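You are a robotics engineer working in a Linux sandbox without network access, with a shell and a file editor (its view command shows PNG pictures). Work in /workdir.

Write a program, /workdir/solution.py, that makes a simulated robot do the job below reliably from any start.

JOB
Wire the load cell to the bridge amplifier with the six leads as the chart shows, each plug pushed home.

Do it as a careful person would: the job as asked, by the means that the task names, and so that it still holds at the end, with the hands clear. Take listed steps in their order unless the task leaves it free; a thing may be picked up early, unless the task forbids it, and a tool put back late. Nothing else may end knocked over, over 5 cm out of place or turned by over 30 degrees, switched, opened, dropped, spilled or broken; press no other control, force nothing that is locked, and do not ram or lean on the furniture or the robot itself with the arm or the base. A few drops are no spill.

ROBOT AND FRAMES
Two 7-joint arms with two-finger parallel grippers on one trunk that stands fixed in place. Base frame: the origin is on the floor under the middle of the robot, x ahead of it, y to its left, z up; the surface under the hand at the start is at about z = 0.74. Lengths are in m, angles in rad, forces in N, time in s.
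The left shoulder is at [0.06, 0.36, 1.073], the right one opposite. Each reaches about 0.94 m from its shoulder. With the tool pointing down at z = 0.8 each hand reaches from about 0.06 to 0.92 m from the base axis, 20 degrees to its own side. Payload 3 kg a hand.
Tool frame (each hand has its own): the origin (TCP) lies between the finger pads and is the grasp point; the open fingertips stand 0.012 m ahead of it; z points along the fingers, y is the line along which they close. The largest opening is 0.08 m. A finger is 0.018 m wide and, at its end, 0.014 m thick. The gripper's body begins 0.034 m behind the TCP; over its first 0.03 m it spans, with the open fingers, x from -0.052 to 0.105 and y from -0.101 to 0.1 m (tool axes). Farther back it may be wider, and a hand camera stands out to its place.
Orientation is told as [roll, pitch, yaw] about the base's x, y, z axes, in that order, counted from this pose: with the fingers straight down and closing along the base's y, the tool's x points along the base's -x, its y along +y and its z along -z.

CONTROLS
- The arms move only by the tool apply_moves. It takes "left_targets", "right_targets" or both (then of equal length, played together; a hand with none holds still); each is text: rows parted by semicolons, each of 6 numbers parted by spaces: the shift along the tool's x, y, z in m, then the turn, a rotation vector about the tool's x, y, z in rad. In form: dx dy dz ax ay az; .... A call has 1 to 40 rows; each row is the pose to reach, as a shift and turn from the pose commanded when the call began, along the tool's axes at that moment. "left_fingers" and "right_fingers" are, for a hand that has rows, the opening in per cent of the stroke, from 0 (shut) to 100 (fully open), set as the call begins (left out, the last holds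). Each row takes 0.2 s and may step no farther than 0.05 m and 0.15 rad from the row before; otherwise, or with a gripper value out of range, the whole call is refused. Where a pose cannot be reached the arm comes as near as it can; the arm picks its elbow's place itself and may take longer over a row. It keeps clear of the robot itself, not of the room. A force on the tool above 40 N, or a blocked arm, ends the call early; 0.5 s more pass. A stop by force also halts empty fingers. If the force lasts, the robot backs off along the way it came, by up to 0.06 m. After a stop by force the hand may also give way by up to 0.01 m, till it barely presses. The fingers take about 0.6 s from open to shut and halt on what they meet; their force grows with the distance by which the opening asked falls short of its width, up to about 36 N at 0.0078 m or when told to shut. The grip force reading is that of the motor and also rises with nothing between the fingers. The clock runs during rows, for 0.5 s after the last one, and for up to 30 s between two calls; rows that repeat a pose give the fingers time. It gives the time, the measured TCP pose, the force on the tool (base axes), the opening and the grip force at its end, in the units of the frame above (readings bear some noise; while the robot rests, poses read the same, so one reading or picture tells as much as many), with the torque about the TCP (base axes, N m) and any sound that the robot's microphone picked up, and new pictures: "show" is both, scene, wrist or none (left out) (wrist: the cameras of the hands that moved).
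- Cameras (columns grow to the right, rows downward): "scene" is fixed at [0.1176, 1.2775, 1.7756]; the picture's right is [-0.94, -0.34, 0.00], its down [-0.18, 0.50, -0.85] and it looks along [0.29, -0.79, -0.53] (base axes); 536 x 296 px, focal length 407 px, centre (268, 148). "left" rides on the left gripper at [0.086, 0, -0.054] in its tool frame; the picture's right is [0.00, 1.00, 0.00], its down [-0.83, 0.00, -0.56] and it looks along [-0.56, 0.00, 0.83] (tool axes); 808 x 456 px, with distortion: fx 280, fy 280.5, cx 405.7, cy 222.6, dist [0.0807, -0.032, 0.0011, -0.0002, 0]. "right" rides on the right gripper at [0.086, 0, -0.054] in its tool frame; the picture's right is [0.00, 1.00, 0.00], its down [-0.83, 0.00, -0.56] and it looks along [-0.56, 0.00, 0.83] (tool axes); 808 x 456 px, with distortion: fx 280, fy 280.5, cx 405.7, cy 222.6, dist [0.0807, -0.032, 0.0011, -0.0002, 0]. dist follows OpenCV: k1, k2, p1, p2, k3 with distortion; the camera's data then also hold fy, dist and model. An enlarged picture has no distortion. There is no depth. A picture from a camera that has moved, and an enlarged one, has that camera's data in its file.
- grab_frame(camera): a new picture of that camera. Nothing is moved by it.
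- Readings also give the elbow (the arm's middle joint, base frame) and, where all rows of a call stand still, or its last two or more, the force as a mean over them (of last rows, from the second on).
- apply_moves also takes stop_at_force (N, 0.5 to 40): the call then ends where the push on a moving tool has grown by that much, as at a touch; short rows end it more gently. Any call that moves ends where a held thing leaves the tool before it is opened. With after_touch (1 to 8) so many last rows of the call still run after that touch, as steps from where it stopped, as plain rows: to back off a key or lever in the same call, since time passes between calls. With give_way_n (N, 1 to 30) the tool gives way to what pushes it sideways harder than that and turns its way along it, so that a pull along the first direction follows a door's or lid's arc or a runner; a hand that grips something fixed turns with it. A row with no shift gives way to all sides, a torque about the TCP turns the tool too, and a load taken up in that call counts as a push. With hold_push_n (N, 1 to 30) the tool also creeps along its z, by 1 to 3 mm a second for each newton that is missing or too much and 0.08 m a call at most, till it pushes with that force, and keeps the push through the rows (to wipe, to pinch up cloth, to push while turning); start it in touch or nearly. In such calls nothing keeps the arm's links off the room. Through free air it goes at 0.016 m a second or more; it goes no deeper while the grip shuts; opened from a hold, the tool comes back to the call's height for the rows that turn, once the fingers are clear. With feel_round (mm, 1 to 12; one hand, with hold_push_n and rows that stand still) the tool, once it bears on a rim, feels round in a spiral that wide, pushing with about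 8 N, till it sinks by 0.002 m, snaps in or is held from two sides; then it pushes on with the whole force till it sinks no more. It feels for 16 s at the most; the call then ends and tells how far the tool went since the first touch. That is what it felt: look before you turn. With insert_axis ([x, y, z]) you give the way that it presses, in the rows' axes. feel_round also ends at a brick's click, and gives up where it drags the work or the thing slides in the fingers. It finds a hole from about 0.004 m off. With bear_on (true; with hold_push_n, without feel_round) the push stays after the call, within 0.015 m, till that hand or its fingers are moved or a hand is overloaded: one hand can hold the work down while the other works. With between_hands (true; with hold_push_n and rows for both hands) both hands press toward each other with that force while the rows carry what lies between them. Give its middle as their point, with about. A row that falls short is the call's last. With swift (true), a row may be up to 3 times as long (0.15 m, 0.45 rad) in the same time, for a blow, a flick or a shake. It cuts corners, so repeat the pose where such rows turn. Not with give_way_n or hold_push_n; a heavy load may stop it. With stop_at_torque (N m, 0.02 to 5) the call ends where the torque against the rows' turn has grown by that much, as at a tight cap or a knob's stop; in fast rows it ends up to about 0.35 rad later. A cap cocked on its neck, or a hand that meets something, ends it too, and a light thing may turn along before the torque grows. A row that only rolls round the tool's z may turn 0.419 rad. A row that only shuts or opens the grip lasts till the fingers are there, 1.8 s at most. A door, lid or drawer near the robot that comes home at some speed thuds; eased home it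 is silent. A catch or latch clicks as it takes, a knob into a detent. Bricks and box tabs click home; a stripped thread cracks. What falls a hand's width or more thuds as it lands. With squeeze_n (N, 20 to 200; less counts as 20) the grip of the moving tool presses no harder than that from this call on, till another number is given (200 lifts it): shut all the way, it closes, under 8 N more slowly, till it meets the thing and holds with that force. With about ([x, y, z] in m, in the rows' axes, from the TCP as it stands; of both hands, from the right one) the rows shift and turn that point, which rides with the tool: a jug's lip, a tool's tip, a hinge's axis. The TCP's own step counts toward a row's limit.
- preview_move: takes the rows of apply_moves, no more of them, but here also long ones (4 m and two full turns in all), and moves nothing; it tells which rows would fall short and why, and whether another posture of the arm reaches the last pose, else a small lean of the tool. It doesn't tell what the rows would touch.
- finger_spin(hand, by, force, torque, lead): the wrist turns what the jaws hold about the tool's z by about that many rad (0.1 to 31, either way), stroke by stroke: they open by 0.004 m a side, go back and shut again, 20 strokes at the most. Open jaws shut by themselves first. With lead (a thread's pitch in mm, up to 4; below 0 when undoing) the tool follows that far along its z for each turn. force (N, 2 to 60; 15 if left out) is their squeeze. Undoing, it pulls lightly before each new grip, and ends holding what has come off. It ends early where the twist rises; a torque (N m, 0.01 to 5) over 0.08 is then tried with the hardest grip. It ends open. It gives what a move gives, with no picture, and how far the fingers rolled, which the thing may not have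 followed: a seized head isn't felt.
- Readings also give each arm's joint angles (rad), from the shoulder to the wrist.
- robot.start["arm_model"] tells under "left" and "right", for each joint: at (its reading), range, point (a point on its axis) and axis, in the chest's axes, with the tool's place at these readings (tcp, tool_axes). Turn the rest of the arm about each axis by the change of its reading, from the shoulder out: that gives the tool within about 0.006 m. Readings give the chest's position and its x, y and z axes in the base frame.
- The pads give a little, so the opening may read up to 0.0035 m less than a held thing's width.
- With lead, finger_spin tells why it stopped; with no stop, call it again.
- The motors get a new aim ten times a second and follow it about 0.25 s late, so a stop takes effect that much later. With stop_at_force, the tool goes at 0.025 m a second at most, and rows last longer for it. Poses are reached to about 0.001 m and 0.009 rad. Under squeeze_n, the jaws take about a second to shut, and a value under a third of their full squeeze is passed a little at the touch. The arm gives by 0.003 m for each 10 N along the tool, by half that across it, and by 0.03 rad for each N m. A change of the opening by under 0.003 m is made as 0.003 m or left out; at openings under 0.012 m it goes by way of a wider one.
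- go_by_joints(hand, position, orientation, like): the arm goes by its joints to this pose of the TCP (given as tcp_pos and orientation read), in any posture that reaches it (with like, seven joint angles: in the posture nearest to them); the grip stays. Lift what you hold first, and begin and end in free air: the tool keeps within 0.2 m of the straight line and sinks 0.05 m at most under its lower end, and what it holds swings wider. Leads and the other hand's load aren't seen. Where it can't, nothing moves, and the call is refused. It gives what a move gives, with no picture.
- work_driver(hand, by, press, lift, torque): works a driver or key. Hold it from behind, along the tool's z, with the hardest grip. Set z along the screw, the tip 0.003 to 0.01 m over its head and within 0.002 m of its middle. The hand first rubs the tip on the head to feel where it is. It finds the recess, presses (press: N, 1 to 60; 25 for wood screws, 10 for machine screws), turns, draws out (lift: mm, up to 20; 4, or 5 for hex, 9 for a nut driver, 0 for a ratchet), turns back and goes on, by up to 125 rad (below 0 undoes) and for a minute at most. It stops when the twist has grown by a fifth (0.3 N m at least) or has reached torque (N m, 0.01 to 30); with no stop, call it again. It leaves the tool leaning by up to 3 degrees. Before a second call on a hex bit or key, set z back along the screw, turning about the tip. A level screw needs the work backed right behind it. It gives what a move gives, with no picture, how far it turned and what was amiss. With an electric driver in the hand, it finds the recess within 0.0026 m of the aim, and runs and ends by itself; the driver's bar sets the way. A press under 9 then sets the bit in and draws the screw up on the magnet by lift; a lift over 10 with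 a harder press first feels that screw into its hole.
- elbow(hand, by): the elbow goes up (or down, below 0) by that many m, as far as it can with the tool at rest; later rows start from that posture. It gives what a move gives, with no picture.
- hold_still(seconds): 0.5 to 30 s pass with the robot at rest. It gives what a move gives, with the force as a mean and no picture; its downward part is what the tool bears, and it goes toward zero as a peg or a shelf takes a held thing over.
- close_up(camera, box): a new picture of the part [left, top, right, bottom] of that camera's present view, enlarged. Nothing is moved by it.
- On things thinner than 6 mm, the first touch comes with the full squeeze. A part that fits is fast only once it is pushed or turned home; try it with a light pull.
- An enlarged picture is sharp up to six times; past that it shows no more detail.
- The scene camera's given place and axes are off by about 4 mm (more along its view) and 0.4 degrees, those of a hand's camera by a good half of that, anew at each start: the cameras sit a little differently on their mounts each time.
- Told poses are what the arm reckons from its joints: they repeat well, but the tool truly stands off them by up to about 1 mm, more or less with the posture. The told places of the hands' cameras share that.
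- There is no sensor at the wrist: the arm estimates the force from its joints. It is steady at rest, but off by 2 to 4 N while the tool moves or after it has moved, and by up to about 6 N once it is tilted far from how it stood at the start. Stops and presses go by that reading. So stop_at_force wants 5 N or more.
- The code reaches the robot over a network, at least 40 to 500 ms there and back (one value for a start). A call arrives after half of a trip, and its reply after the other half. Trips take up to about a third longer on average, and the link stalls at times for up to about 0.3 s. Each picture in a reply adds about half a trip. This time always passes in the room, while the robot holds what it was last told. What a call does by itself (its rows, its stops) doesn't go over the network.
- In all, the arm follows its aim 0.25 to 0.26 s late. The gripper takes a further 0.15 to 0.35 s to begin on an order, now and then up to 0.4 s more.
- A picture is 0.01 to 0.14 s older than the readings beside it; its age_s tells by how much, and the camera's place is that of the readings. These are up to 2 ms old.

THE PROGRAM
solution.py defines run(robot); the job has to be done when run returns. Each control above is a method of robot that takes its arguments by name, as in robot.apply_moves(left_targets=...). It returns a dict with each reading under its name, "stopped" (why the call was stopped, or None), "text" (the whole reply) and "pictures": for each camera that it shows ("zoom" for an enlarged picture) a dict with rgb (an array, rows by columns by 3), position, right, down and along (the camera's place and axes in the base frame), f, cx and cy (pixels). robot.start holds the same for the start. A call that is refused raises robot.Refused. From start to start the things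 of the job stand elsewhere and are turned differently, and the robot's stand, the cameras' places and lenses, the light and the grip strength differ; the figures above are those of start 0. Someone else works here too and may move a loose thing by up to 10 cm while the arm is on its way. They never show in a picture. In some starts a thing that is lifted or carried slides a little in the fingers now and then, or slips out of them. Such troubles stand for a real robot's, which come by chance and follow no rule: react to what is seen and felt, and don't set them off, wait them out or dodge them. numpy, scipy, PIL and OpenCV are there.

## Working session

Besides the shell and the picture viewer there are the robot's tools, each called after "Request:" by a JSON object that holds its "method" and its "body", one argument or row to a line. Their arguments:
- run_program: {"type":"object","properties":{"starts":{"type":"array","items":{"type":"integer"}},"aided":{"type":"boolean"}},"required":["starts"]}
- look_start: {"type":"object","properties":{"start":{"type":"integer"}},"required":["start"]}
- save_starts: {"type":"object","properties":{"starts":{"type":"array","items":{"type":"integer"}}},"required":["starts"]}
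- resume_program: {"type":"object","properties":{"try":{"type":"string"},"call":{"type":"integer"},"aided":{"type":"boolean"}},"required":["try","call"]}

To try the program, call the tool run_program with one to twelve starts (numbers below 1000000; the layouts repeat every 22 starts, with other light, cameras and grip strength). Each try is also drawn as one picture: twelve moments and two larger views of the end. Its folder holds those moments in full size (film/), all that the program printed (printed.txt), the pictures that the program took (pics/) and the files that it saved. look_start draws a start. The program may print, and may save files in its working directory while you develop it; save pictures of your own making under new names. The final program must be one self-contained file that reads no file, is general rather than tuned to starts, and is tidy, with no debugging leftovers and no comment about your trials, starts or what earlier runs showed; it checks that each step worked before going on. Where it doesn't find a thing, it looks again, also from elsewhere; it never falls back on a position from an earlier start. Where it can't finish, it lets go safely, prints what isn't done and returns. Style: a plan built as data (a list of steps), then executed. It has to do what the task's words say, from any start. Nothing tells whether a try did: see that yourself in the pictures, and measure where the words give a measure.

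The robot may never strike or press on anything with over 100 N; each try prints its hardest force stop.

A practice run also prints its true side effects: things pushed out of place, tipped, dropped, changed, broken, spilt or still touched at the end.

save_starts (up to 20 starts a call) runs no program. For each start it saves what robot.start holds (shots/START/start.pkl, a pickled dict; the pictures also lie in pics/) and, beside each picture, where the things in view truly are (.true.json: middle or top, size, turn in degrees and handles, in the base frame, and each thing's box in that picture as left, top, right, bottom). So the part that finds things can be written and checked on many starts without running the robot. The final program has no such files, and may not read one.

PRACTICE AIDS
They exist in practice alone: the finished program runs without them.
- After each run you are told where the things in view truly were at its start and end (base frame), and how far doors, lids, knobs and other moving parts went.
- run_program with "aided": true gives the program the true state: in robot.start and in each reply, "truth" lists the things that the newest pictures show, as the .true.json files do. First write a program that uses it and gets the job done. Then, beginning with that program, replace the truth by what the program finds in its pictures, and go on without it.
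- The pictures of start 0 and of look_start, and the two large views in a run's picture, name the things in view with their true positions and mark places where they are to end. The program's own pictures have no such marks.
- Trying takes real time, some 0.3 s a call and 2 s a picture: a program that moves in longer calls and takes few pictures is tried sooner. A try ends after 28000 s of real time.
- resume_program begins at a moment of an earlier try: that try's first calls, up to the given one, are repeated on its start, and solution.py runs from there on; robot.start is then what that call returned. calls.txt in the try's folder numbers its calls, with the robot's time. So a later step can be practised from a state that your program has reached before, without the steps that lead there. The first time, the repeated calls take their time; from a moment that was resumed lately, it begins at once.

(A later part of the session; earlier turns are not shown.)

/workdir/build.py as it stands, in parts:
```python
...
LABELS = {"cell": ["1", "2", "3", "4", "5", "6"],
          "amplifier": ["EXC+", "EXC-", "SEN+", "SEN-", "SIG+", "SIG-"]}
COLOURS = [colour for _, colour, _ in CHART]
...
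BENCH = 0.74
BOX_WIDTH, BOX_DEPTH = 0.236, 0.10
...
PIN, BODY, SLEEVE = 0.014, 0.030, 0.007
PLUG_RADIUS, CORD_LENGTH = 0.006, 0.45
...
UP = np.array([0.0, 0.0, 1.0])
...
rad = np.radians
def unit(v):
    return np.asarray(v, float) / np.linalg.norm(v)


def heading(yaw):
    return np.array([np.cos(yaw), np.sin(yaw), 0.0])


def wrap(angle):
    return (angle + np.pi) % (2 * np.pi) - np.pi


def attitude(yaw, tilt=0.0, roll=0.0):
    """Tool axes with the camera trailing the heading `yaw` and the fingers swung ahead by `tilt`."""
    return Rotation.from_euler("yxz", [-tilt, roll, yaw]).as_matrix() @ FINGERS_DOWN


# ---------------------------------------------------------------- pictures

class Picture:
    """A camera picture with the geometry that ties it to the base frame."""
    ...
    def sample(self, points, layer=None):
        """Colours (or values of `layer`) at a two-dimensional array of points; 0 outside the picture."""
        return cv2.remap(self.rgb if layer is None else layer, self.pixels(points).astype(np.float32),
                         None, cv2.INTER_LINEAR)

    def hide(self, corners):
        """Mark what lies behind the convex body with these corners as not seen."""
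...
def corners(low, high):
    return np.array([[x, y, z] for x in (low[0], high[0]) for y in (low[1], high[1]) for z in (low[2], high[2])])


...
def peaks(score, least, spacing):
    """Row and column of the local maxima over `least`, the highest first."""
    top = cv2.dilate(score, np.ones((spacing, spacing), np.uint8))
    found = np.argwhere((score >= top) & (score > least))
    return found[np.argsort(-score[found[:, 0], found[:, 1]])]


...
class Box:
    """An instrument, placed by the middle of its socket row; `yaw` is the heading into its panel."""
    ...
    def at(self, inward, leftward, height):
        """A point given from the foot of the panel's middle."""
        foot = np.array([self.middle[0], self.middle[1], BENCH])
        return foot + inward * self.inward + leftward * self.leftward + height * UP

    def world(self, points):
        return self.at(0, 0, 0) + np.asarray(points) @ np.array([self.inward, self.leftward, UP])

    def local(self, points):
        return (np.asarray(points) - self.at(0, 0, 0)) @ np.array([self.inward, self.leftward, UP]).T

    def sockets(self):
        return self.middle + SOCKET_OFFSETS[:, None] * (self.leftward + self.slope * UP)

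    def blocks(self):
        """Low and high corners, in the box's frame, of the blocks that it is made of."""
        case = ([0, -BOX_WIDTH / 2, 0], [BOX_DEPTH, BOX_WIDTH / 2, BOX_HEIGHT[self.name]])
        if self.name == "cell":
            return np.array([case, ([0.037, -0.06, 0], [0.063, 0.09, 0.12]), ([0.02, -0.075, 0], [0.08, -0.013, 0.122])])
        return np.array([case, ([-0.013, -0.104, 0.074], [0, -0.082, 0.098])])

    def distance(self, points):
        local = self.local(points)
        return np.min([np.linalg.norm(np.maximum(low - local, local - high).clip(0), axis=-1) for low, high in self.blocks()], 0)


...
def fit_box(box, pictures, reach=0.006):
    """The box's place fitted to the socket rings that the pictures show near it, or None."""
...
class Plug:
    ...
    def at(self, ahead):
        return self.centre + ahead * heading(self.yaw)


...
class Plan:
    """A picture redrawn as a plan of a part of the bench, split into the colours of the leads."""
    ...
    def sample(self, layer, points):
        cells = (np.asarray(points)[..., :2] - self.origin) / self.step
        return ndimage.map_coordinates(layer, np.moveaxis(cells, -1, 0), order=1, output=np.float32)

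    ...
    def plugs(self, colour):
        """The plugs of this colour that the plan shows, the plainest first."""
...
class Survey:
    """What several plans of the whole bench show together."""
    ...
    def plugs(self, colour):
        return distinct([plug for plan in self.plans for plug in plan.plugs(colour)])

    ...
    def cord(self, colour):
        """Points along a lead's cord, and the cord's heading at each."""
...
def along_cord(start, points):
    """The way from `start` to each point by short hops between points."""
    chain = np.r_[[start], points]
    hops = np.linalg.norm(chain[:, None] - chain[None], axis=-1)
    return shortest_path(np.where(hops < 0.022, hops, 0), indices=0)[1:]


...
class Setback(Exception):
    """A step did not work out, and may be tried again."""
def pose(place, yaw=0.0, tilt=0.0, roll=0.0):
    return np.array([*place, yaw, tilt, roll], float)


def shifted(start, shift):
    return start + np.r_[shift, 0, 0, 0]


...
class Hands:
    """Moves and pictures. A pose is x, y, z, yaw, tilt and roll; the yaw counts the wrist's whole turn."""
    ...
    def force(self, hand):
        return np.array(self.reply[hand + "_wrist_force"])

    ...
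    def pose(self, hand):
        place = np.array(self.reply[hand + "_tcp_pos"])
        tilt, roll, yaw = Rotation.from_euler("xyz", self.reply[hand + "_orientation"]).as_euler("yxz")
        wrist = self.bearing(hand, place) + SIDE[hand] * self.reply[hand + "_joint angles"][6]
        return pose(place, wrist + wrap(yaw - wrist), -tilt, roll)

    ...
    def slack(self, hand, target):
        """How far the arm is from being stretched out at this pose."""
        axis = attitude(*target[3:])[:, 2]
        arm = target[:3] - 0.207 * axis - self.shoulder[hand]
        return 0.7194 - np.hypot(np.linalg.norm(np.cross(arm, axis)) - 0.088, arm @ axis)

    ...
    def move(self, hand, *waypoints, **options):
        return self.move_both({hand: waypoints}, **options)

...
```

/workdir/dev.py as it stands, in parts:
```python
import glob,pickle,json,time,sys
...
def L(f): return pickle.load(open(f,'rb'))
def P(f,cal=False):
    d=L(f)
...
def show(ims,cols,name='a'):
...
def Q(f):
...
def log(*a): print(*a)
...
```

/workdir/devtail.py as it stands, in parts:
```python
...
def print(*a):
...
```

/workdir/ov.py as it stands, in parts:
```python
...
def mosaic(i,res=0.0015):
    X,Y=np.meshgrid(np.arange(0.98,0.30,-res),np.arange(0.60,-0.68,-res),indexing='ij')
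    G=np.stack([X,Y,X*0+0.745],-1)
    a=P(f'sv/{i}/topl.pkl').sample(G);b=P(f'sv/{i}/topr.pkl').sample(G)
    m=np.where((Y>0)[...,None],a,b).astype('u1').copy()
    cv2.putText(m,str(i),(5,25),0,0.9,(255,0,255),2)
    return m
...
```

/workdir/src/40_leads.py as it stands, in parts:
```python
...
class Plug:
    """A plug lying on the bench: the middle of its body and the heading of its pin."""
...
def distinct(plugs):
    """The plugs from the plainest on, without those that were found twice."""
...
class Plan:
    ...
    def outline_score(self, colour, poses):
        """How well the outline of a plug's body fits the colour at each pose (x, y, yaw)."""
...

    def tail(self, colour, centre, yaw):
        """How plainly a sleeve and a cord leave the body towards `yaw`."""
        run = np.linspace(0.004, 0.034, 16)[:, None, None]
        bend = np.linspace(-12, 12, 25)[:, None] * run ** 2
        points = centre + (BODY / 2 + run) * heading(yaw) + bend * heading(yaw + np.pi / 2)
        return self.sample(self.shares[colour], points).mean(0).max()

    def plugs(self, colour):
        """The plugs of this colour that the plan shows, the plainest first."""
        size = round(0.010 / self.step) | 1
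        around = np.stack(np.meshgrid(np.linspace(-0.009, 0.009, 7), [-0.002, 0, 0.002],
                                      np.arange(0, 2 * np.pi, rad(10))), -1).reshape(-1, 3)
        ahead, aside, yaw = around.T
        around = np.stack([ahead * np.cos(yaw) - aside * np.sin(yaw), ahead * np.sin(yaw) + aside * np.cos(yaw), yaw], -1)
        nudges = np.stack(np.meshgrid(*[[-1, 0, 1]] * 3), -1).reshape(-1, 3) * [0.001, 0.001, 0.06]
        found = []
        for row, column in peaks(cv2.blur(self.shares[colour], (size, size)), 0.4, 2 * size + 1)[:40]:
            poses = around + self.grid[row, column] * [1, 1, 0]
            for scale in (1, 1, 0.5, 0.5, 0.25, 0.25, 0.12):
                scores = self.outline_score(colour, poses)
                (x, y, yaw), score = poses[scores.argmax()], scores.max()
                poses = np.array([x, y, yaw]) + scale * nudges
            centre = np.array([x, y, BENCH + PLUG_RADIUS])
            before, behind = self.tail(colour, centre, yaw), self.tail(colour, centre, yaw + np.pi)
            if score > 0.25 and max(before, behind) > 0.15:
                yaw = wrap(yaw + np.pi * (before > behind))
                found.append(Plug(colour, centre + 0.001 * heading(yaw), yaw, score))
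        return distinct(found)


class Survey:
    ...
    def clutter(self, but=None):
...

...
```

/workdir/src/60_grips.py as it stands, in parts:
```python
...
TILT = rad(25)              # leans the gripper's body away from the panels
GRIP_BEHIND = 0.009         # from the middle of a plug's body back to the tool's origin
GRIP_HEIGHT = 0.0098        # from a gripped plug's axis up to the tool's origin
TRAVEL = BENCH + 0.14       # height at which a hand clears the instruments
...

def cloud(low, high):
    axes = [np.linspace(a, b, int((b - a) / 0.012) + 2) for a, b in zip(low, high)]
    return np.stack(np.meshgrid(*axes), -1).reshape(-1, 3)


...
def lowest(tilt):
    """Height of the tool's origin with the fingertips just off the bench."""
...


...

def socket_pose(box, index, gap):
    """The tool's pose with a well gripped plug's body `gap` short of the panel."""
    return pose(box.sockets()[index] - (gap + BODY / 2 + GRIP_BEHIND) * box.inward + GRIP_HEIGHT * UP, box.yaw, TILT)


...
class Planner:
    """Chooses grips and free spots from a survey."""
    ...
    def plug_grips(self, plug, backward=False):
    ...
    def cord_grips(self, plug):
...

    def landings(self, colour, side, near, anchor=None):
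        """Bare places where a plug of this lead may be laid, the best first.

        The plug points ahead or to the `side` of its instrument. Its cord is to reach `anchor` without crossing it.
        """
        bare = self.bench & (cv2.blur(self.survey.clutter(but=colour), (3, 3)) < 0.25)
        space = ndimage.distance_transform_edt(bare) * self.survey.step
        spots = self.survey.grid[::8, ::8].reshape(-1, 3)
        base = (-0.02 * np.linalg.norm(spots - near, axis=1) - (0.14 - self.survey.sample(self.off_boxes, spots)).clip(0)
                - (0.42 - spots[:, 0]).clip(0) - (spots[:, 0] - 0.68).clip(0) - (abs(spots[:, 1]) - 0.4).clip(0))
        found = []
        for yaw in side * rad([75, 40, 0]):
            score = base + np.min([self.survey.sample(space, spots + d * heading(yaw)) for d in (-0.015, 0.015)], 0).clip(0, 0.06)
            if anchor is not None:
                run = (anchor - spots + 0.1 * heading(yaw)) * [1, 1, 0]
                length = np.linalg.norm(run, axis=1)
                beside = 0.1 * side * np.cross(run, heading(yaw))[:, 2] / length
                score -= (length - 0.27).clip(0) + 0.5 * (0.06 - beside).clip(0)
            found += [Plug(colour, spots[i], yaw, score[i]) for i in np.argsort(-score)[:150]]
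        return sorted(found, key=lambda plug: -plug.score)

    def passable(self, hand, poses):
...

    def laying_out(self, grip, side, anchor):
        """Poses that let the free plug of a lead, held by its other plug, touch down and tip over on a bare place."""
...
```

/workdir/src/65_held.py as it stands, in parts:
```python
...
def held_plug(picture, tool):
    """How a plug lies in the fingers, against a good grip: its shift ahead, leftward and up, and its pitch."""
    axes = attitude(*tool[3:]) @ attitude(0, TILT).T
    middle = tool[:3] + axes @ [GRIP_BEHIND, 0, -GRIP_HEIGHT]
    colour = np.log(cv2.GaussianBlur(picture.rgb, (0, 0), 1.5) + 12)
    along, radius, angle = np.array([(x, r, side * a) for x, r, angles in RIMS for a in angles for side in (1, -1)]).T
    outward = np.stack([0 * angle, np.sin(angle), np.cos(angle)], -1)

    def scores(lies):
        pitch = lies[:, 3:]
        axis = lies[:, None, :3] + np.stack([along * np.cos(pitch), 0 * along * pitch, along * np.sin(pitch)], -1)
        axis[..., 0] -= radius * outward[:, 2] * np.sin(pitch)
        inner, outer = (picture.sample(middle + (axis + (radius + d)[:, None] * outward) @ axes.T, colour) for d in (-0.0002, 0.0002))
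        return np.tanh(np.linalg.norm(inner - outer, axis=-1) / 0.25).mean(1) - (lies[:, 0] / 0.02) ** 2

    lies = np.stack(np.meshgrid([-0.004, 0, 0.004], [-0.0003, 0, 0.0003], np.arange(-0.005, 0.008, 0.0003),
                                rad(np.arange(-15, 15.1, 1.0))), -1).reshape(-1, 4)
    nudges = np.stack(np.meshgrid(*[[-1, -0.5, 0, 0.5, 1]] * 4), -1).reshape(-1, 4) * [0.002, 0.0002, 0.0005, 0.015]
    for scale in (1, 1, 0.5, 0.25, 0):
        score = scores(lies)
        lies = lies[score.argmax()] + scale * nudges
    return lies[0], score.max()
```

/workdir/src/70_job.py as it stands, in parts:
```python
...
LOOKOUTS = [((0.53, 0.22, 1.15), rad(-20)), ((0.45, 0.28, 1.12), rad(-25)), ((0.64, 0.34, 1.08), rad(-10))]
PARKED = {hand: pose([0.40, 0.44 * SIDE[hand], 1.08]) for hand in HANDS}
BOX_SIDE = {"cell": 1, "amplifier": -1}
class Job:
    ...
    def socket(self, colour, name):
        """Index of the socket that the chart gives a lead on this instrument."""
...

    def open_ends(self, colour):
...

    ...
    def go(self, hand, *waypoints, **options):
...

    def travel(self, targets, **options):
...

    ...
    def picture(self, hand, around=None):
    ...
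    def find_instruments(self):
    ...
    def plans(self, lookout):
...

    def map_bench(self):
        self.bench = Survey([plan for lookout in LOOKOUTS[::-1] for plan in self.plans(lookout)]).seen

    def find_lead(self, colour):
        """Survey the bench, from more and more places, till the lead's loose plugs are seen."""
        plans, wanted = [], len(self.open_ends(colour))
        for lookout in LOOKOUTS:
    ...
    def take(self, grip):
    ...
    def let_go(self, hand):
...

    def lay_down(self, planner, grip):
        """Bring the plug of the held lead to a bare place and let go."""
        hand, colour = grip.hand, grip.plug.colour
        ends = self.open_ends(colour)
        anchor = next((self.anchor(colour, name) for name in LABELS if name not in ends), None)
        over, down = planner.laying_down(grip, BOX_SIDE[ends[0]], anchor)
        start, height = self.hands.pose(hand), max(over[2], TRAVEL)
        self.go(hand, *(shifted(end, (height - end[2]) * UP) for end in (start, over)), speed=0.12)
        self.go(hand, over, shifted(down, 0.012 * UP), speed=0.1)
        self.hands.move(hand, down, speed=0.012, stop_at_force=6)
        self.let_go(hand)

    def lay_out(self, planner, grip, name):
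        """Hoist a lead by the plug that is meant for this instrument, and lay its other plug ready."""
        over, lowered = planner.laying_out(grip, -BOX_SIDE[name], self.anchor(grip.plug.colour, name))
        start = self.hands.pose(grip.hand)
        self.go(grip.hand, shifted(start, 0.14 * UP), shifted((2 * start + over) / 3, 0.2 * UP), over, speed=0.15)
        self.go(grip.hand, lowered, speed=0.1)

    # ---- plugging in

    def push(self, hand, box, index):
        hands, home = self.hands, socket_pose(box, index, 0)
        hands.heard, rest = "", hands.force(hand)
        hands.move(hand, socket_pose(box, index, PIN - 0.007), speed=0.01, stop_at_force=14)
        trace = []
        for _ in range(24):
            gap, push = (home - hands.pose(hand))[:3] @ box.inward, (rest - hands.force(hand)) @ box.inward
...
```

View /workdir/view/a.png

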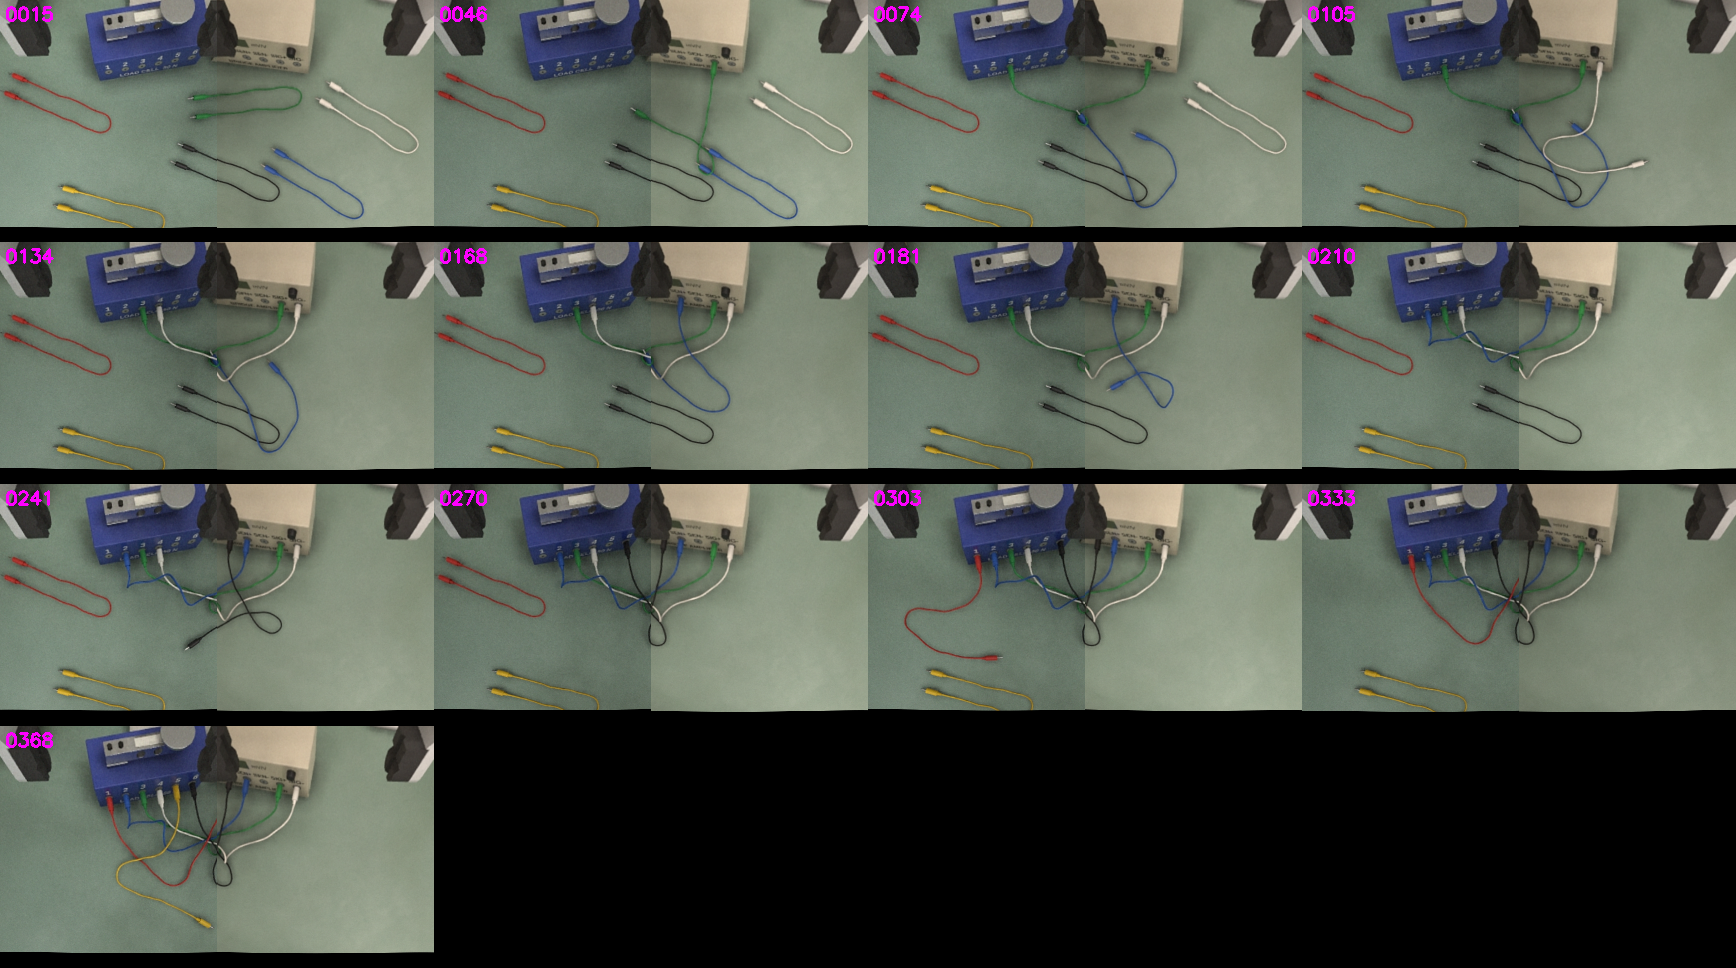

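```bash
cd /workdir
cat > ov2.py <<'E'
from dev import *
B=L('sv/boxes.pkl')
def mosaic(i,res=0.001):
    y0=0.50 if i not in (5,9) else 0.26
    X,Y=np.meshgrid(np.arange(0.94,0.56,-res)[:380],np.arange(y0,y0-0.6,-res)[:560],indexing='ij')
    G=np.stack([X,Y,X*0+0.744],-1)
    a=P(f'sv/{i}/topl.pkl').sample(G);b=P(f'sv/{i}/topr.pkl').sample(G)
    s=L(f'shots/{i}/start.pkl')['pictures']
    a=Picture(s['left']).sample(G)
    m=np.where((Y>-0.05)[...,None],a,b).astype('u1').copy()
    for bx in (B[i].values() if isinstance(B[i],dict) else B[i]):
        bx=Box(**bx) if isinstance(bx,dict) else bx if isinstance(bx,Box) else Box(*bx)
        px=lambda p:(int((y0-p[1])/res),int((0.94-p[0])/res))
        cv2.polylines(m,[np.array([px(bx.at(u,v,0)) for u,v in((0,.118),(.1,.118),(.1,-.118),(0,-.118))])],True,(255,0,255))
        for u in(.015,.085):
            for v in(.103,-.103): cv2.circle(m,px(bx.at(u,v,0)),7,(255,255,0))
    for t in json.load(open(glob.glob(f'shots/{i}/pics/*scene.true.json')[0]))['things'] if 0 else []: pass
    cv2.putText(m,str(i),(5,25),0,0.9,(255,0,255),2)
    return m
show([mosaic(i) for i in map(int,sys.argv[1:])],3)
E
python -c "
from dev import *
B=L('sv/boxes.pkl');print(type(B),list(B.items())[0] if isinstance(B,dict) else B[0])"
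```

```text
<class 'dict'> ((0, 'cell'), (array([0.7429, 0.0623, 0.7807]), np.float64(0.09097067357480859)))
```

```bash
cd /workdir && python - <<'E'
s=open('ov2.py').read()
a=s.index("    for bx in");b=s.index("        px=")
s=s[:a]+"    for bx in (Box(n,*B[i,n]) for n in LABELS):\n"+s[b:]
s=s.replace("    for t in json.load(open(glob.glob(f'shots/{i}/pics/*scene.true.json')[0]))['things'] if 0 else []: pass\n","")
open('ov2.py','w').write(s)
E
python ov2.py 0 11 16 19 3 21 7 13 20 5 9 1
```

```text
(no output)
```

View /workdir/view/a.png

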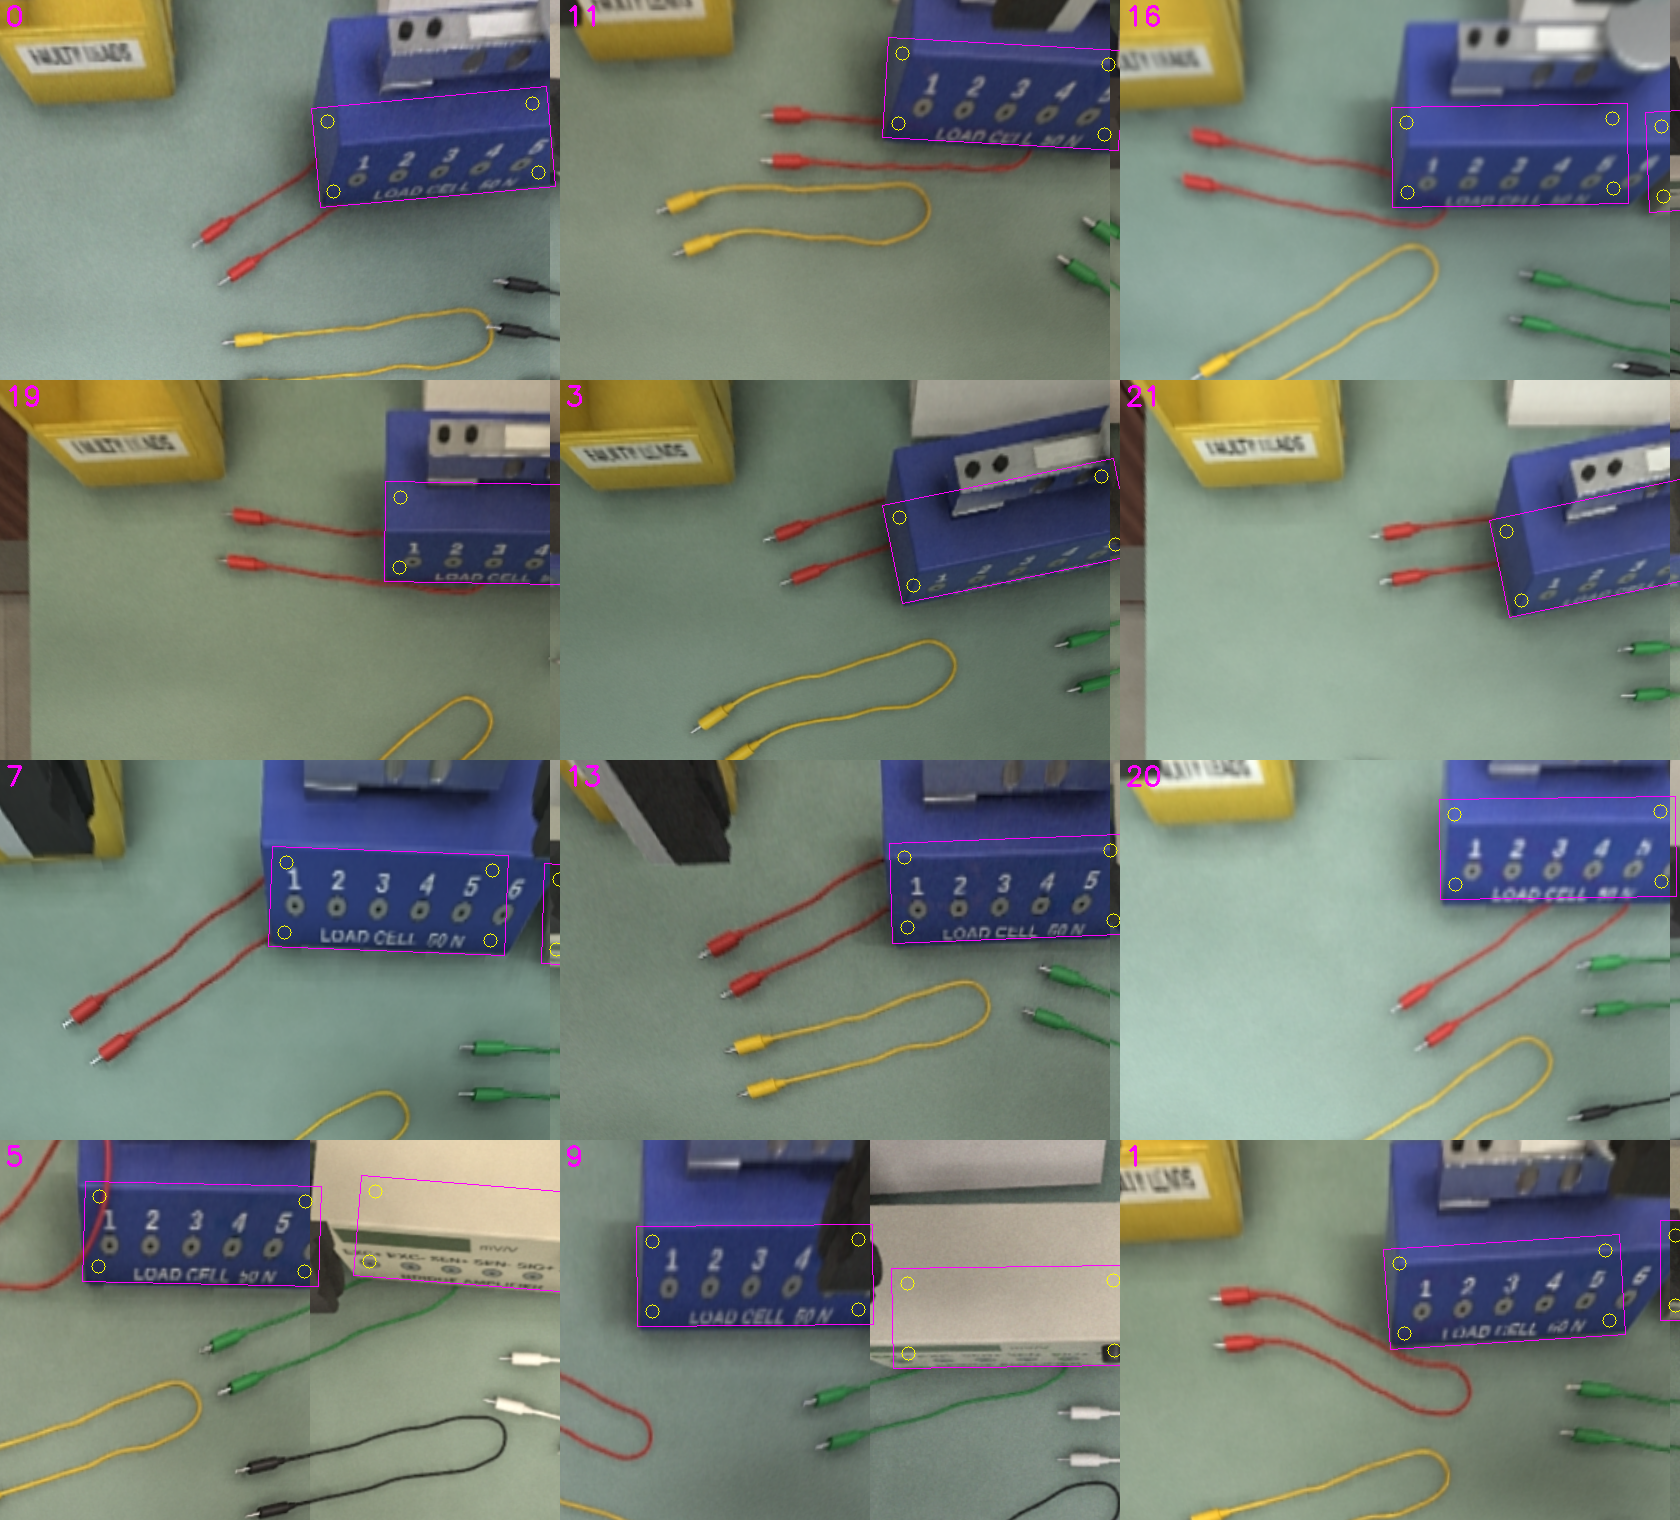

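```bash
cd /workdir
cat > /tmp/f.py <<'E'
from dev import *
B=L('sv/boxes.pkl')
class R: start=L('shots/0/start.pkl')
H=Hands(R)
for i in range(22):
    boxes={n:Box(n,*B[i,n]) for n in LABELS};c=boxes['cell']
    pics=[P(f'sv/{i}/topl.pkl',1),P(f'sv/{i}/topr.pkl',1),Picture(L(f'shots/{i}/start.pkl')['pictures']['left'])]
    for p in pics:
        for box in boxes.values():
            for low, high in box.blocks(): p.hide(box.world(corners(low - 0.001, high + 0.001)))
    S=Survey([Plan(p,(0.62,0),(0.36,0.72),0.0015) for p in pics]);out=[]
    for col in COLOURS:
        pl=S.plugs(col)[:2];pts,_=S.cord(col)
        t=[along_cord(q.centre,pts) for q in pl]
        own=pts[np.isfinite(np.min(t,0))]
        d=min(b.distance(own).min() for b in boxes.values())
        conn=(np.isfinite(t[0])&np.isfinite(t[1])).any()
        if d<0.02 or not conn: out.append(f'{col} {d*1e3:.0f} {"" if conn else "OPEN"}')
    def sl(u,tilt):
        return max(H.slack('right',pose(c.at(u,0.015,0.107),c.yaw+rad(y),rad(tilt))) for y in (0,15))
    print(i,c.middle[:2].round(3),boxes['amplifier'].middle[:2].round(3),f'back {sl(0.05,45):.3f} fwd {sl(0.09,25):.3f} {sl(0.095,35):.3f}',out)
E
python /tmp/f.py
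```

```text
0 [0.743 0.062] [ 0.754 -0.202] back 0.057 fwd -0.009 0.006 ['red 8 OPEN', 'black 91 OPEN']
1 [0.738 0.112] [ 0.759 -0.159] back 0.034 fwd -0.031 -0.016 ['red 6 ', 'white 37 OPEN']
2 [0.725 0.15 ] [ 0.751 -0.117] back 0.022 fwd -0.042 -0.027 []
3 [0.74  0.042] [ 0.737 -0.229] back 0.070 fwd 0.002 0.017 ['red 11 OPEN', 'green 9 OPEN']
4 [0.779 0.101] [ 0.806 -0.163] back 0.008 fwd -0.060 -0.045 ['blue 169 OPEN', 'yellow 238 OPEN', 'black 191 OPEN']
5 [0.796 0.059] [ 0.796 -0.211] back 0.014 fwd -0.052 -0.037 ['red 8 OPEN', 'green 8 OPEN', 'white 68 OPEN']
6 [0.801 0.115] [ 0.806 -0.145] back -0.019 fwd -0.085 -0.069 ['white 11 OPEN']
7 [0.749 0.113] [ 0.732 -0.159] back 0.024 fwd -0.039 -0.024 ['red 7 OPEN', 'black 217 OPEN']
8 [0.729 0.165] [ 0.741 -0.102] back 0.011 fwd -0.056 -0.041 ['blue 194 OPEN', 'yellow 268 OPEN']
9 [0.755 0.064] [ 0.713 -0.191] back 0.046 fwd -0.019 -0.004 ['blue 164 OPEN', 'green 10 OPEN']
10 [0.724 0.112] [ 0.757 -0.161] back 0.046 fwd -0.021 -0.006 ['yellow 114 OPEN']
11 [0.796 0.059] [ 0.807 -0.216] back 0.013 fwd -0.051 -0.036 ['red 8 OPEN']
12 [0.729 0.148] [ 0.734 -0.123] back 0.021 fwd -0.046 -0.031 ['red 17 OPEN', 'black 273 OPEN']
13 [0.761 0.049] [ 0.765 -0.222] back 0.049 fwd -0.017 -0.002 ['red 10 OPEN', 'blue 102 OPEN', 'black 241 OPEN']
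14 [0.802 0.151] [ 0.783 -0.104] back -0.039 fwd -0.105 -0.090 ['green 15 OPEN']
15 [0.707 0.102] [ 0.751 -0.153] back 0.065 fwd 0.001 0.016 ['red 8 OPEN', 'green 11 OPEN', 'white 36 OPEN']
16 [0.734 0.109] [ 0.733 -0.147] back 0.038 fwd -0.026 -0.011 ['red 9 OPEN']
17 [0.742 0.118] [ 0.759 -0.138] back 0.028 fwd -0.038 -0.023 ['red 11 ', 'blue 81 OPEN', 'green 13 OPEN', 'white 33 OPEN']
18 [0.755 0.152] [ 0.745 -0.117] back -0.003 fwd -0.067 -0.052 ['white 62 OPEN', 'black 140 OPEN']
19 [ 0.736 -0.002] [ 0.74  -0.268] back 0.094 fwd 0.029 0.044 ['red 7 OPEN']
20 [0.802 0.061] [ 0.785 -0.201] back 0.008 fwd -0.058 -0.043 ['red 9 OPEN']
21 [ 0.726 -0.005] [ 0.725 -0.272] back 0.104 fwd 0.037 0.051 ['red 7 OPEN']
```

```bash
cd /workdir && python - <<'E'
s=open('src/40_leads.py').read()
a=s.index("        nudges = np.stack(np.meshgrid(*[[-1, 0, 1]] * 3)");b=s.index("        return distinct(found)")
s=s[:a]+'''        found = []
        for row, column in peaks(cv2.blur(self.shares[colour], (size, size)), 0.4, 2 * size + 1)[:40]:
            plug = self.best_outline(colour, around + self.grid[row, column] * [1, 1, 0])
            before, behind = (self.tail(colour, plug.centre, plug.yaw + turn) for turn in (0, np.pi))
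            if before > behind:
                plug = self.best_outline(colour, np.array([[*plug.at(d)[:2], plug.yaw + np.pi] for d in np.linspace(-0.005, 0.005, 11)]))
            if plug.score > 0.25 and max(before, behind) > 0.15:
                found.append(plug)
'''+s[b:]
s=s.replace('''    def tail(self, colour, centre, yaw):''','''    def best_outline(self, colour, poses):
        nudges = np.stack(np.meshgrid(*[[-1, 0, 1]] * 3), -1).reshape(-1, 3) * [0.001, 0.001, 0.06]
        for scale in (1, 1, 0.5, 0.5, 0.25, 0.25, 0.12):
            scores = self.outline_score(colour, poses)
            x, y, yaw = poses[scores.argmax()]
            poses = np.array([x, y, yaw]) + scale * nudges
        return Plug(colour, np.array([x, y, BENCH + PLUG_RADIUS]) + 0.0005 * heading(yaw), wrap(yaw), scores.max())

    def tail(self, colour, centre, yaw):''')
open('src/40_leads.py','w').write(s)

s=open('src/65_held.py').read()
s=s.replace(".mean(1) - (lies[:, 0] / 0.02) ** 2",".mean(1) - ((lies / [0.02, 0.005, 0.02, 0.9]) ** 2).sum(1)")
s=s.replace("[-0.004, 0, 0.004], [-0.0003, 0, 0.0003], np.arange(-0.005, 0.008, 0.0003),","[-0.003, 0.001], [-0.0003, 0, 0.0003], np.arange(-0.004, 0.007, 0.0002),").replace("15.1, 1.0)","15.1, 0.6)")
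open('src/65_held.py','w').write(s)

s=open('src/60_grips.py').read()
s=s.replace('''def socket_pose(box, index, gap):
    """The tool's pose with a well gripped plug's body `gap` short of the panel."""
    return pose(box.sockets()[index] - (gap + BODY / 2 + GRIP_BEHIND) * box.inward + GRIP_HEIGHT * UP, box.yaw, TILT)
''','''def socket_pose(box, index, lie=np.zeros(4)):
    """The tool's pose with its plug home in a socket. `lie` is the plug's shift and pitch against a good grip."""
    tilt = np.clip(TILT - lie[3], LEAST_TILT[box.name], rad(36))
    axes = attitude(box.yaw, tilt) @ attitude(0, TILT).T
    middle = box.sockets()[index] - BODY / 2 * box.inward - 0.008 * (tilt - TILT + lie[3]) * UP
    return pose(middle - axes @ (lie[:3] + [GRIP_BEHIND, 0, -GRIP_HEIGHT]), box.yaw, tilt)


def tipping_poses(box, way):
    """Poses in which shut fingers come to an instrument, and lean it backward (1) or forward (-1) on two feet."""
    touch, yaw, tilt = TIPPING_HOLDS[box.name, way]
    pivot = np.array([BOX_DEPTH / 2 + way * 0.041, 0, 0])
    ahead = np.array([way, 0, 0])
    places = [touch - 0.007 * ahead, touch + 0.003 * ahead,
              pivot + Rotation.from_euler("y", way * rad(12)).apply(touch - pivot) + 0.004 * ahead]
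    return [pose(box.world(place), box.yaw + yaw, tilt) for place in places]
''')
s=s.replace('''

def cloud(''','''LEAST_TILT = {"cell": rad(15), "amplifier": rad(22)}

# Where the tool touches an instrument to lean it (in the instrument's frame), and its yaw and tilt there.
TIPPING_HOLDS = {("cell", 1): ((0.021, 0.012, 0.107), rad(10), rad(45)),
                 ("cell", -1): ((0.075, 0.010, 0.112), rad(15), rad(28)),
                 ("amplifier", 1): ((-0.015, -0.015, 0.097), 0.0, rad(45))}


def cloud(''',1)
s=s.replace('''    def landings(self, colour, side, near, anchor=None):
        """Bare places where a plug of this lead may be laid, the best first.

        The plug points ahead or to the `side` of its instrument. Its cord is to reach `anchor` without crossing it.
        """''','''    def curl(self, plug, other):
        """To which side of a plug (1 is left) the bend in its cord brings the lead's other plug."""
        points, _ = self.survey.cord(plug.colour)
        halfway = points[abs(along_cord(plug.centre, points) - 0.235) < 0.015]
        bend = halfway.mean(0) if len(halfway) else plug.at(-0.22)
        return 1 if np.cross(plug.centre - bend, other.centre - bend)[2] > 0 else -1

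    def pinning(self, plugs):
        """The instrument under which the cord between these two plugs vanishes, or None."""
        points, _ = self.survey.cord(plugs[0].colour)
        traced = np.isfinite([along_cord(plug.centre, points) for plug in plugs])
        gaps = {name: box.distance(points[traced.any(0)]).min(initial=1) for name, box in self.boxes.items()}
        name = min(gaps, key=gaps.get)
        return self.boxes[name] if gaps[name] < 0.013 and not traced.all(0).any() else None

    def drawing_out(self, grip, other, box):
        """The pose to which a pinned lead is drawn along the bench, so that it lies stretched from its other plug."""
        start = shifted(grip.pose, 0.02 * UP)
        best = unit(heading(other.yaw) - box.inward)
        ends = [other.centre + 0.42 * heading(yaw) for yaw in np.arange(0, 2 * np.pi, rad(3))]
        ends = [end for end in ends if end[0] > 0.36 and abs(end[1]) < 0.5]
        space = self.survey.sample(self.space(other.colour), np.array(ends)).clip(0, 0.05)
        for index in np.argsort(-space - 0.2 * (ends - other.centre) @ best):
            end = pose([*ends[index][:2], start[2]], *start[3:])
            if self.passable(grip.hand, np.linspace(start, end, 9)[2:]):
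                return start, end
        raise Setback(f"there is no room to draw out the {other.colour} lead")

    def space(self, colour):
        """How far each place of the bench is from anything but this lead."""
        return ndimage.distance_transform_edt(self.bench & (cv2.blur(self.survey.clutter(but=colour), (3, 3)) < 0.25)) * self.survey.step

    def landings(self, colour, side, near, anchor=None):
        """Bare places where a plug of this lead may be laid, the best first.

        The plug points ahead or to the `side` to which its cord curls. The cord is to reach `anchor` without crossing it.
        """''')
s=s.replace('''        bare = self.bench & (cv2.blur(self.survey.clutter(but=colour), (3, 3)) < 0.25)
        space = ndimage.distance_transform_edt(bare) * self.survey.step
''','''        space = self.space(colour)
''')
s=s.replace("(abs(spots[:, 1]) - 0.4).clip(0))","0.15 * (abs(spots[:, 1]) - 0.2).clip(0))")
open('src/60_grips.py','w').write(s)

s=open('src/70_job.py').read()
s=s.replace('''    def map_bench(self):
        self.bench = Survey([plan for lookout in LOOKOUTS[::-1] for plan in self.plans(lookout)]).seen

''','''    def map_bench(self):
        survey = Survey([plan for lookout in LOOKOUTS[::-1] for plan in self.plans(lookout)])
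        self.bench = survey.seen
        return Planner(self.hands, self.boxes, survey, self.bench)

''')
a=s.index('    # ---- plugging in')
s=s[:a]+'''    # ---- leads that an instrument stands on

    def draw_out(self, planner, plugs, box):
        """Lean the instrument with the right hand while the left one draws the lead out from under it."""
        hands, colour = self.hands, plugs[0].colour
        near, far = sorted(plugs, key=lambda plug: box.local(plug.centre)[0])
        grips = [grip for plug in plugs for grip in planner.any_grips(plug) if grip.hand == "left"]
        if not grips:
            raise Setback(f"no hand can get at the {colour} lead")
        grip = min(grips, key=lambda grip: grip.cost - 2 * grip.backward + 0.5 * (grip.plug is far))
        start, end = planner.drawing_out(grip, near if grip.plug is far else far, box)
        bend = box.local((near.at(-0.19) + far.at(-0.19)) / 2)
        ways = [tipping_poses(box, way) for way in ((1, -1) if bend[0] < 0.06 else (-1, 1)) if (box.name, way) in TIPPING_HOLDS]
        log("draw out", plugs, grip, end, bend, [min(hands.slack("right", target) for target in way) for way in ways])
        self.take(grip)
        self.go("left", start, speed=0.05)
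        for clear, *leaning in ways:
            if min(hands.slack("right", target) for target in (clear, *leaning)) < 0.003:
                continue
            self.travel({"right": shifted(clear, 0.05 * UP)}, opening=0)
            drawn = (hands.move("right", clear, speed=0.02, stop_at_force=8)
                     and hands.move("right", *leaning, speed=0.01, stop_at_force=30)
                     and log("leaning", hands.force("right"), hands.pose("right") - leaning[-1], hands.picture("left")) is None
                     and hands.move("left", end, stop_at_force=10))
            log("drawn", drawn, hands.pose("left") - end, hands.force("left"), hands.force("right"))
            hands.move("right", leaning[0], clear, speed=0.01)
            self.travel({"right": PARKED["right"]})
            if drawn:
                break
        self.put_down("left")

    def free_leads(self):
        for _ in range(4):
            planner = self.map_bench()
            pairs = [planner.survey.plugs(colour)[:2] for colour in COLOURS]
            pinned = [(plugs, box) for plugs in pairs if len(plugs) == 2 for box in [planner.pinning(plugs)] if box]
            if not pinned:
                return
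            self.draw_out(planner, *pinned[0])
            before = dict(self.boxes)
            self.find_instruments()
            log("moved", [(box.middle - before[name].middle, np.degrees(box.yaw - before[name].yaw)) for name, box in self.boxes.items()])

    # ---- plugging in

    def push(self, hand, home, inward, limit):
        """Push the held plug into its socket step by step; tells whether it snapped home. If not, draw it out again."""
        hands = self.hands
        self.go(hand, shifted(home, 0.02 * UP - (PIN + 0.008) * inward), shifted(home, -(PIN + 0.006) * inward), speed=0.05)
        hands.heard, rest = "", hands.force(hand)
        hands.move(hand, shifted(home, (0.003 - PIN) * inward), speed=0.012)
        trace = []
        for _ in range(24):
            miss = (home - hands.pose(hand))[:3]
            gap, push = miss @ inward, (rest - hands.force(hand)) @ inward
            trace.append(f"{gap*1000:.1f}:{push:.0f}")
            if "snap" in hands.heard or gap < -0.006 or push > (10 if gap > PIN - 0.005 else limit):
                break
            hands.move(hand, shifted(hands.pose(hand), (0.002 if push < 7 else 0.0013) * inward + 0.5 * miss[2] * UP))
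        log("  push", *trace, hands.heard, hands.force(hand) - rest, miss[2])
        if "snap" in hands.heard:
            return True
        hands.move(hand, shifted(hands.pose(hand), -0.012 * inward), speed=0.008)
        hands.move(hand, shifted(home, -(PIN + 0.012) * inward), speed=0.02)
        return False

    def look_at(self, hand, name):
        box = fit_box(self.boxes[name], [self.hands.picture(hand)])
        if not box:
            raise Setback(f"the {name} is not where it was seen")
        log("box", box.middle - self.boxes[name].middle, np.degrees(box.yaw - self.boxes[name].yaw))
        self.boxes[name] = box
        return box

    def insert(self, hand, colour, name):
        """A plug that is a little too high or low wedges in its socket, so each new try is made at another height."""
        hands, index = self.hands, self.socket(colour, name)
        hover = shifted(socket_pose(self.boxes[name], index), 0.04 * UP - (PIN + 0.025) * self.boxes[name].inward)
        self.travel({hand: shifted(hover, (TRAVEL - hover[2]) * UP)}, speed=0.15)
        for lift, limit in ((0.0006, 14), (0.0018, 16), (-0.0006, 19), (0.001, 27)):
            self.go(hand, hover, speed=0.1)
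            box, here = self.look_at(hand, name), hands.pose(hand)
            fingers = here[:3] + corners([0, -0.02, -0.015], [0, 0.02, 0.03]) @ attitude(*here[3:]).T
            lie, score = held_plug(hands.picture(hand, fingers), here)
            home = socket_pose(box, index, lie)
            log("lie", np.r_[lie[:3] * 1000, np.degrees(lie[3])].round(1), score)
            if abs(home[4] - TILT + lie[3]) > rad(3.5):
                raise Setback(f"the {colour} plug lies askew in the fingers")
            if self.push(hand, shifted(home, lift * UP), box.inward, limit):
                self.seated.add((colour, name))
                return self.let_go(hand)
        raise Setback(f"the {colour} plug did not go home")

    def connect(self, colour):
        """Plug in both ends of a lead."""
        for _ in range(6):
            ends = self.open_ends(colour)
            if not ends:
                return
            planner, plugs = self.find_lead(colour)
            options = []
            for plug, other in zip(plugs, plugs[::-1]):
                curl = planner.curl(plug, other) if other is not plug else 0
                for grip in planner.plug_grips(plug):
                    for name in ends:
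                        strain = planner.strain(grip.hand, socket_pose(self.boxes[name], self.socket(colour, name)))
                        if grip.cost < 2 and strain < 1:
                            options.append((grip.cost + strain + 1.5 * (curl == BOX_SIDE[name]), grip, name, curl or -BOX_SIDE[name]))
            log(colour, plugs)
            if options:
                _, grip, name, curl = min(options, key=lambda option: option[0])
                log("direct", name, grip, "twisted" * (curl == BOX_SIDE[name]))
                self.take(grip)
                try:
                    if len(ends) == 2:
                        self.lay_out(planner, grip, name, curl)
                    self.insert(grip.hand, colour, name)
                except Setback:
                    self.lay_down(planner, grip)
                    raise
            else:
                ways = [grip for plug in plugs for grip in planner.any_grips(plug)]
                if not ways:
                    raise Setback(f"no hand can get at the {colour} lead")
                grip = min(ways, key=lambda way: way.cost)
                log("relocate", grip)
                self.take(grip)
                self.lay_down(planner, grip)
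        raise Setback(f"the {colour} lead did not come to lie handy")


def run(robot):
    job = Job(robot)
    plan = [(job.find_instruments,), (job.free_leads,)]
    plan += [(job.connect, colour) for colour in ("green", "white", "blue", "black", "red", "yellow")]
    for step, *arguments in plan:
        for _ in range(3):
            try:
                step(*arguments)
                break
            except Setback as setback:
                print(setback)
    job.plans(LOOKOUTS[0])
    print(len(job.seated), "seated")
'''
s=s.replace('''        self.go(hand, over, shifted(down, 0.012 * UP), speed=0.1)
        self.hands.move(hand, down, speed=0.012, stop_at_force=6)
        self.let_go(hand)
''','''        self.go(hand, over, shifted(down, 0.012 * UP), speed=0.1)
        self.put_down(hand)
''')
s=s.replace('''    def lay_down(self''','''    def put_down(self, hand):
        here = self.hands.pose(hand)
        self.hands.move(hand, shifted(here, (lowest(here[4]) + 0.002 - here[2]) * UP), speed=0.012, stop_at_force=6)
        self.let_go(hand)

    def lay_down(self''')
s=s.replace("def lay_out(self, planner, grip, name):","def lay_out(self, planner, grip, name, curl):").replace("planner.laying_out(grip, -BOX_SIDE[name], ","planner.laying_out(grip, curl, ")
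open('src/70_job.py','w').write(s)
s=open('src/60_grips.py').read()
s=s.replace('''    def curl(self''','''    def any_grips(self, plug):
        return self.plug_grips(plug) + self.plug_grips(plug, backward=True) + self.cord_grips(plug)

    def curl(self''')
open('src/60_grips.py','w').write(s)
E
python /tmp/d.py | cut -c1-75 | awk '{printf "%s%s", $0, NR%2?"   |   ":"\n"}'
cat > t_exp.py <<'E'
def run(robot):
    job=Job(robot);job.find_instruments();job.free_leads()
E
./mk.sh t_exp.py
```

```text
p0029_insert_rz [-0.8  0.   0.4 -0.8] 0.73 true [-3.   0.2  0. ] sock 0.3 p   |   p0058_insert_lz [ 0.5  0.3 -0.2 -0.1] 0.79 true [-0.9 -0.4  1. ] sock 0.3 p
p0088_insert_rz [0.8 0.3 0.1 1. ] 0.73 true [-2.5  1.5  0. ] sock -0.6 pad    |   p0117_insert_lz [ 1.   0.4 -0.9 -0.7] 0.78 true [ 0.7 -0.9  1. ] sock -0.4 
p0148_insert_rz [ 1.2  0.2 -0.6  1.7] 0.84 true [0.4 0.2 2. ] sock -0.8 pad   |   p0193_insert_lz [ 1.   0.2 -0.3 -0.2] 0.75 true [-1.5 -0.2  0. ] sock -0.2 
p0224_insert_rz [ 1.2  0.1 -1.  -1. ] 0.83 true [18.5  1.7  0. ] sock -1.4    |   p0253_insert_rz [ 0.   0.2 -0.9 -0.2] 0.82 true [17.8  0.1  3. ] sock -0.6 
p0284_insert_lz [ 0.   0.3 -0.3  4.3] 0.85 true [-1.4 -0.2  5. ] sock -0.4    |   p0315_insert_lz [ 0.5  0.3  0.2 -0.5] 0.77 true [ 0.5 -0.2  0. ] sock -0.5 
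p0347_insert_lz [ 1.   0.4 -0.1  3.5] 0.87 true [ 0.6 -0.2  5. ] sock -0.2    |   p0380_insert_lz [-1.   0.5 -0.9 -0.6] 0.81 true [-3.7 -0.6  0. ] sock -0.2 
p0029_insert_rz [-1.5 -0.  -1.1 -0.5] 0.77 true [-4.4 -0.9  0. ] sock -0.1    |   p0059_insert_lz [ 2.5  0.2 -0.2 -0.7] 0.74 true [2.1 0.3 0. ] sock -0.7 pad
p0089_insert_rz [ 1.2  0.  -0.4 -0.4] 0.76 true [-0.1 -0.6  0. ] sock -0.1    |   p0127_insert_rz [ 0.8  0.  -0.3 -0.4] 0.80 true [-0.8 -0.4  0. ] sock 0.2 p
p0174_insert_rz [ 0.5  0.  -0.5 -0.3] 0.82 true [-0.1 -0.6  0. ] sock -0.3    |   p0207_insert_rz [0.5 0.  1.5 6.9] 0.67 true [-2.1  2.1  8. ] sock -0.1 pad 
p0243_insert_rz [2.  0.1 0.3 0.8] 0.81 true [17.  -0.2  0. ] sock 0.1 pad 0   |   p0269_insert_rz [ 1.   0.1 -0.1 -0.6] 0.82 true [20.7  0.4  0. ] sock 0.0 p
p0299_insert_lz [ 0.2  0.4 -0.8 -0.3] 0.83 true [-0.8  0.2  1. ] sock -0.6    |   p0330_insert_lz [ 0.8  0.1 -0.7 -0.5] 0.86 true [-0.2  0.4  0. ] sock -0.8 
p0358_insert_lz [ 0.5  0.2 -0.5 -0.5] 0.83 true [-1.  -0.2  0. ] sock -0.6    |   p0386_insert_rz [ 0.   0.   0.4 -0.1] 0.84 true [-1.1  0.3  0. ] sock 0.0 p
```

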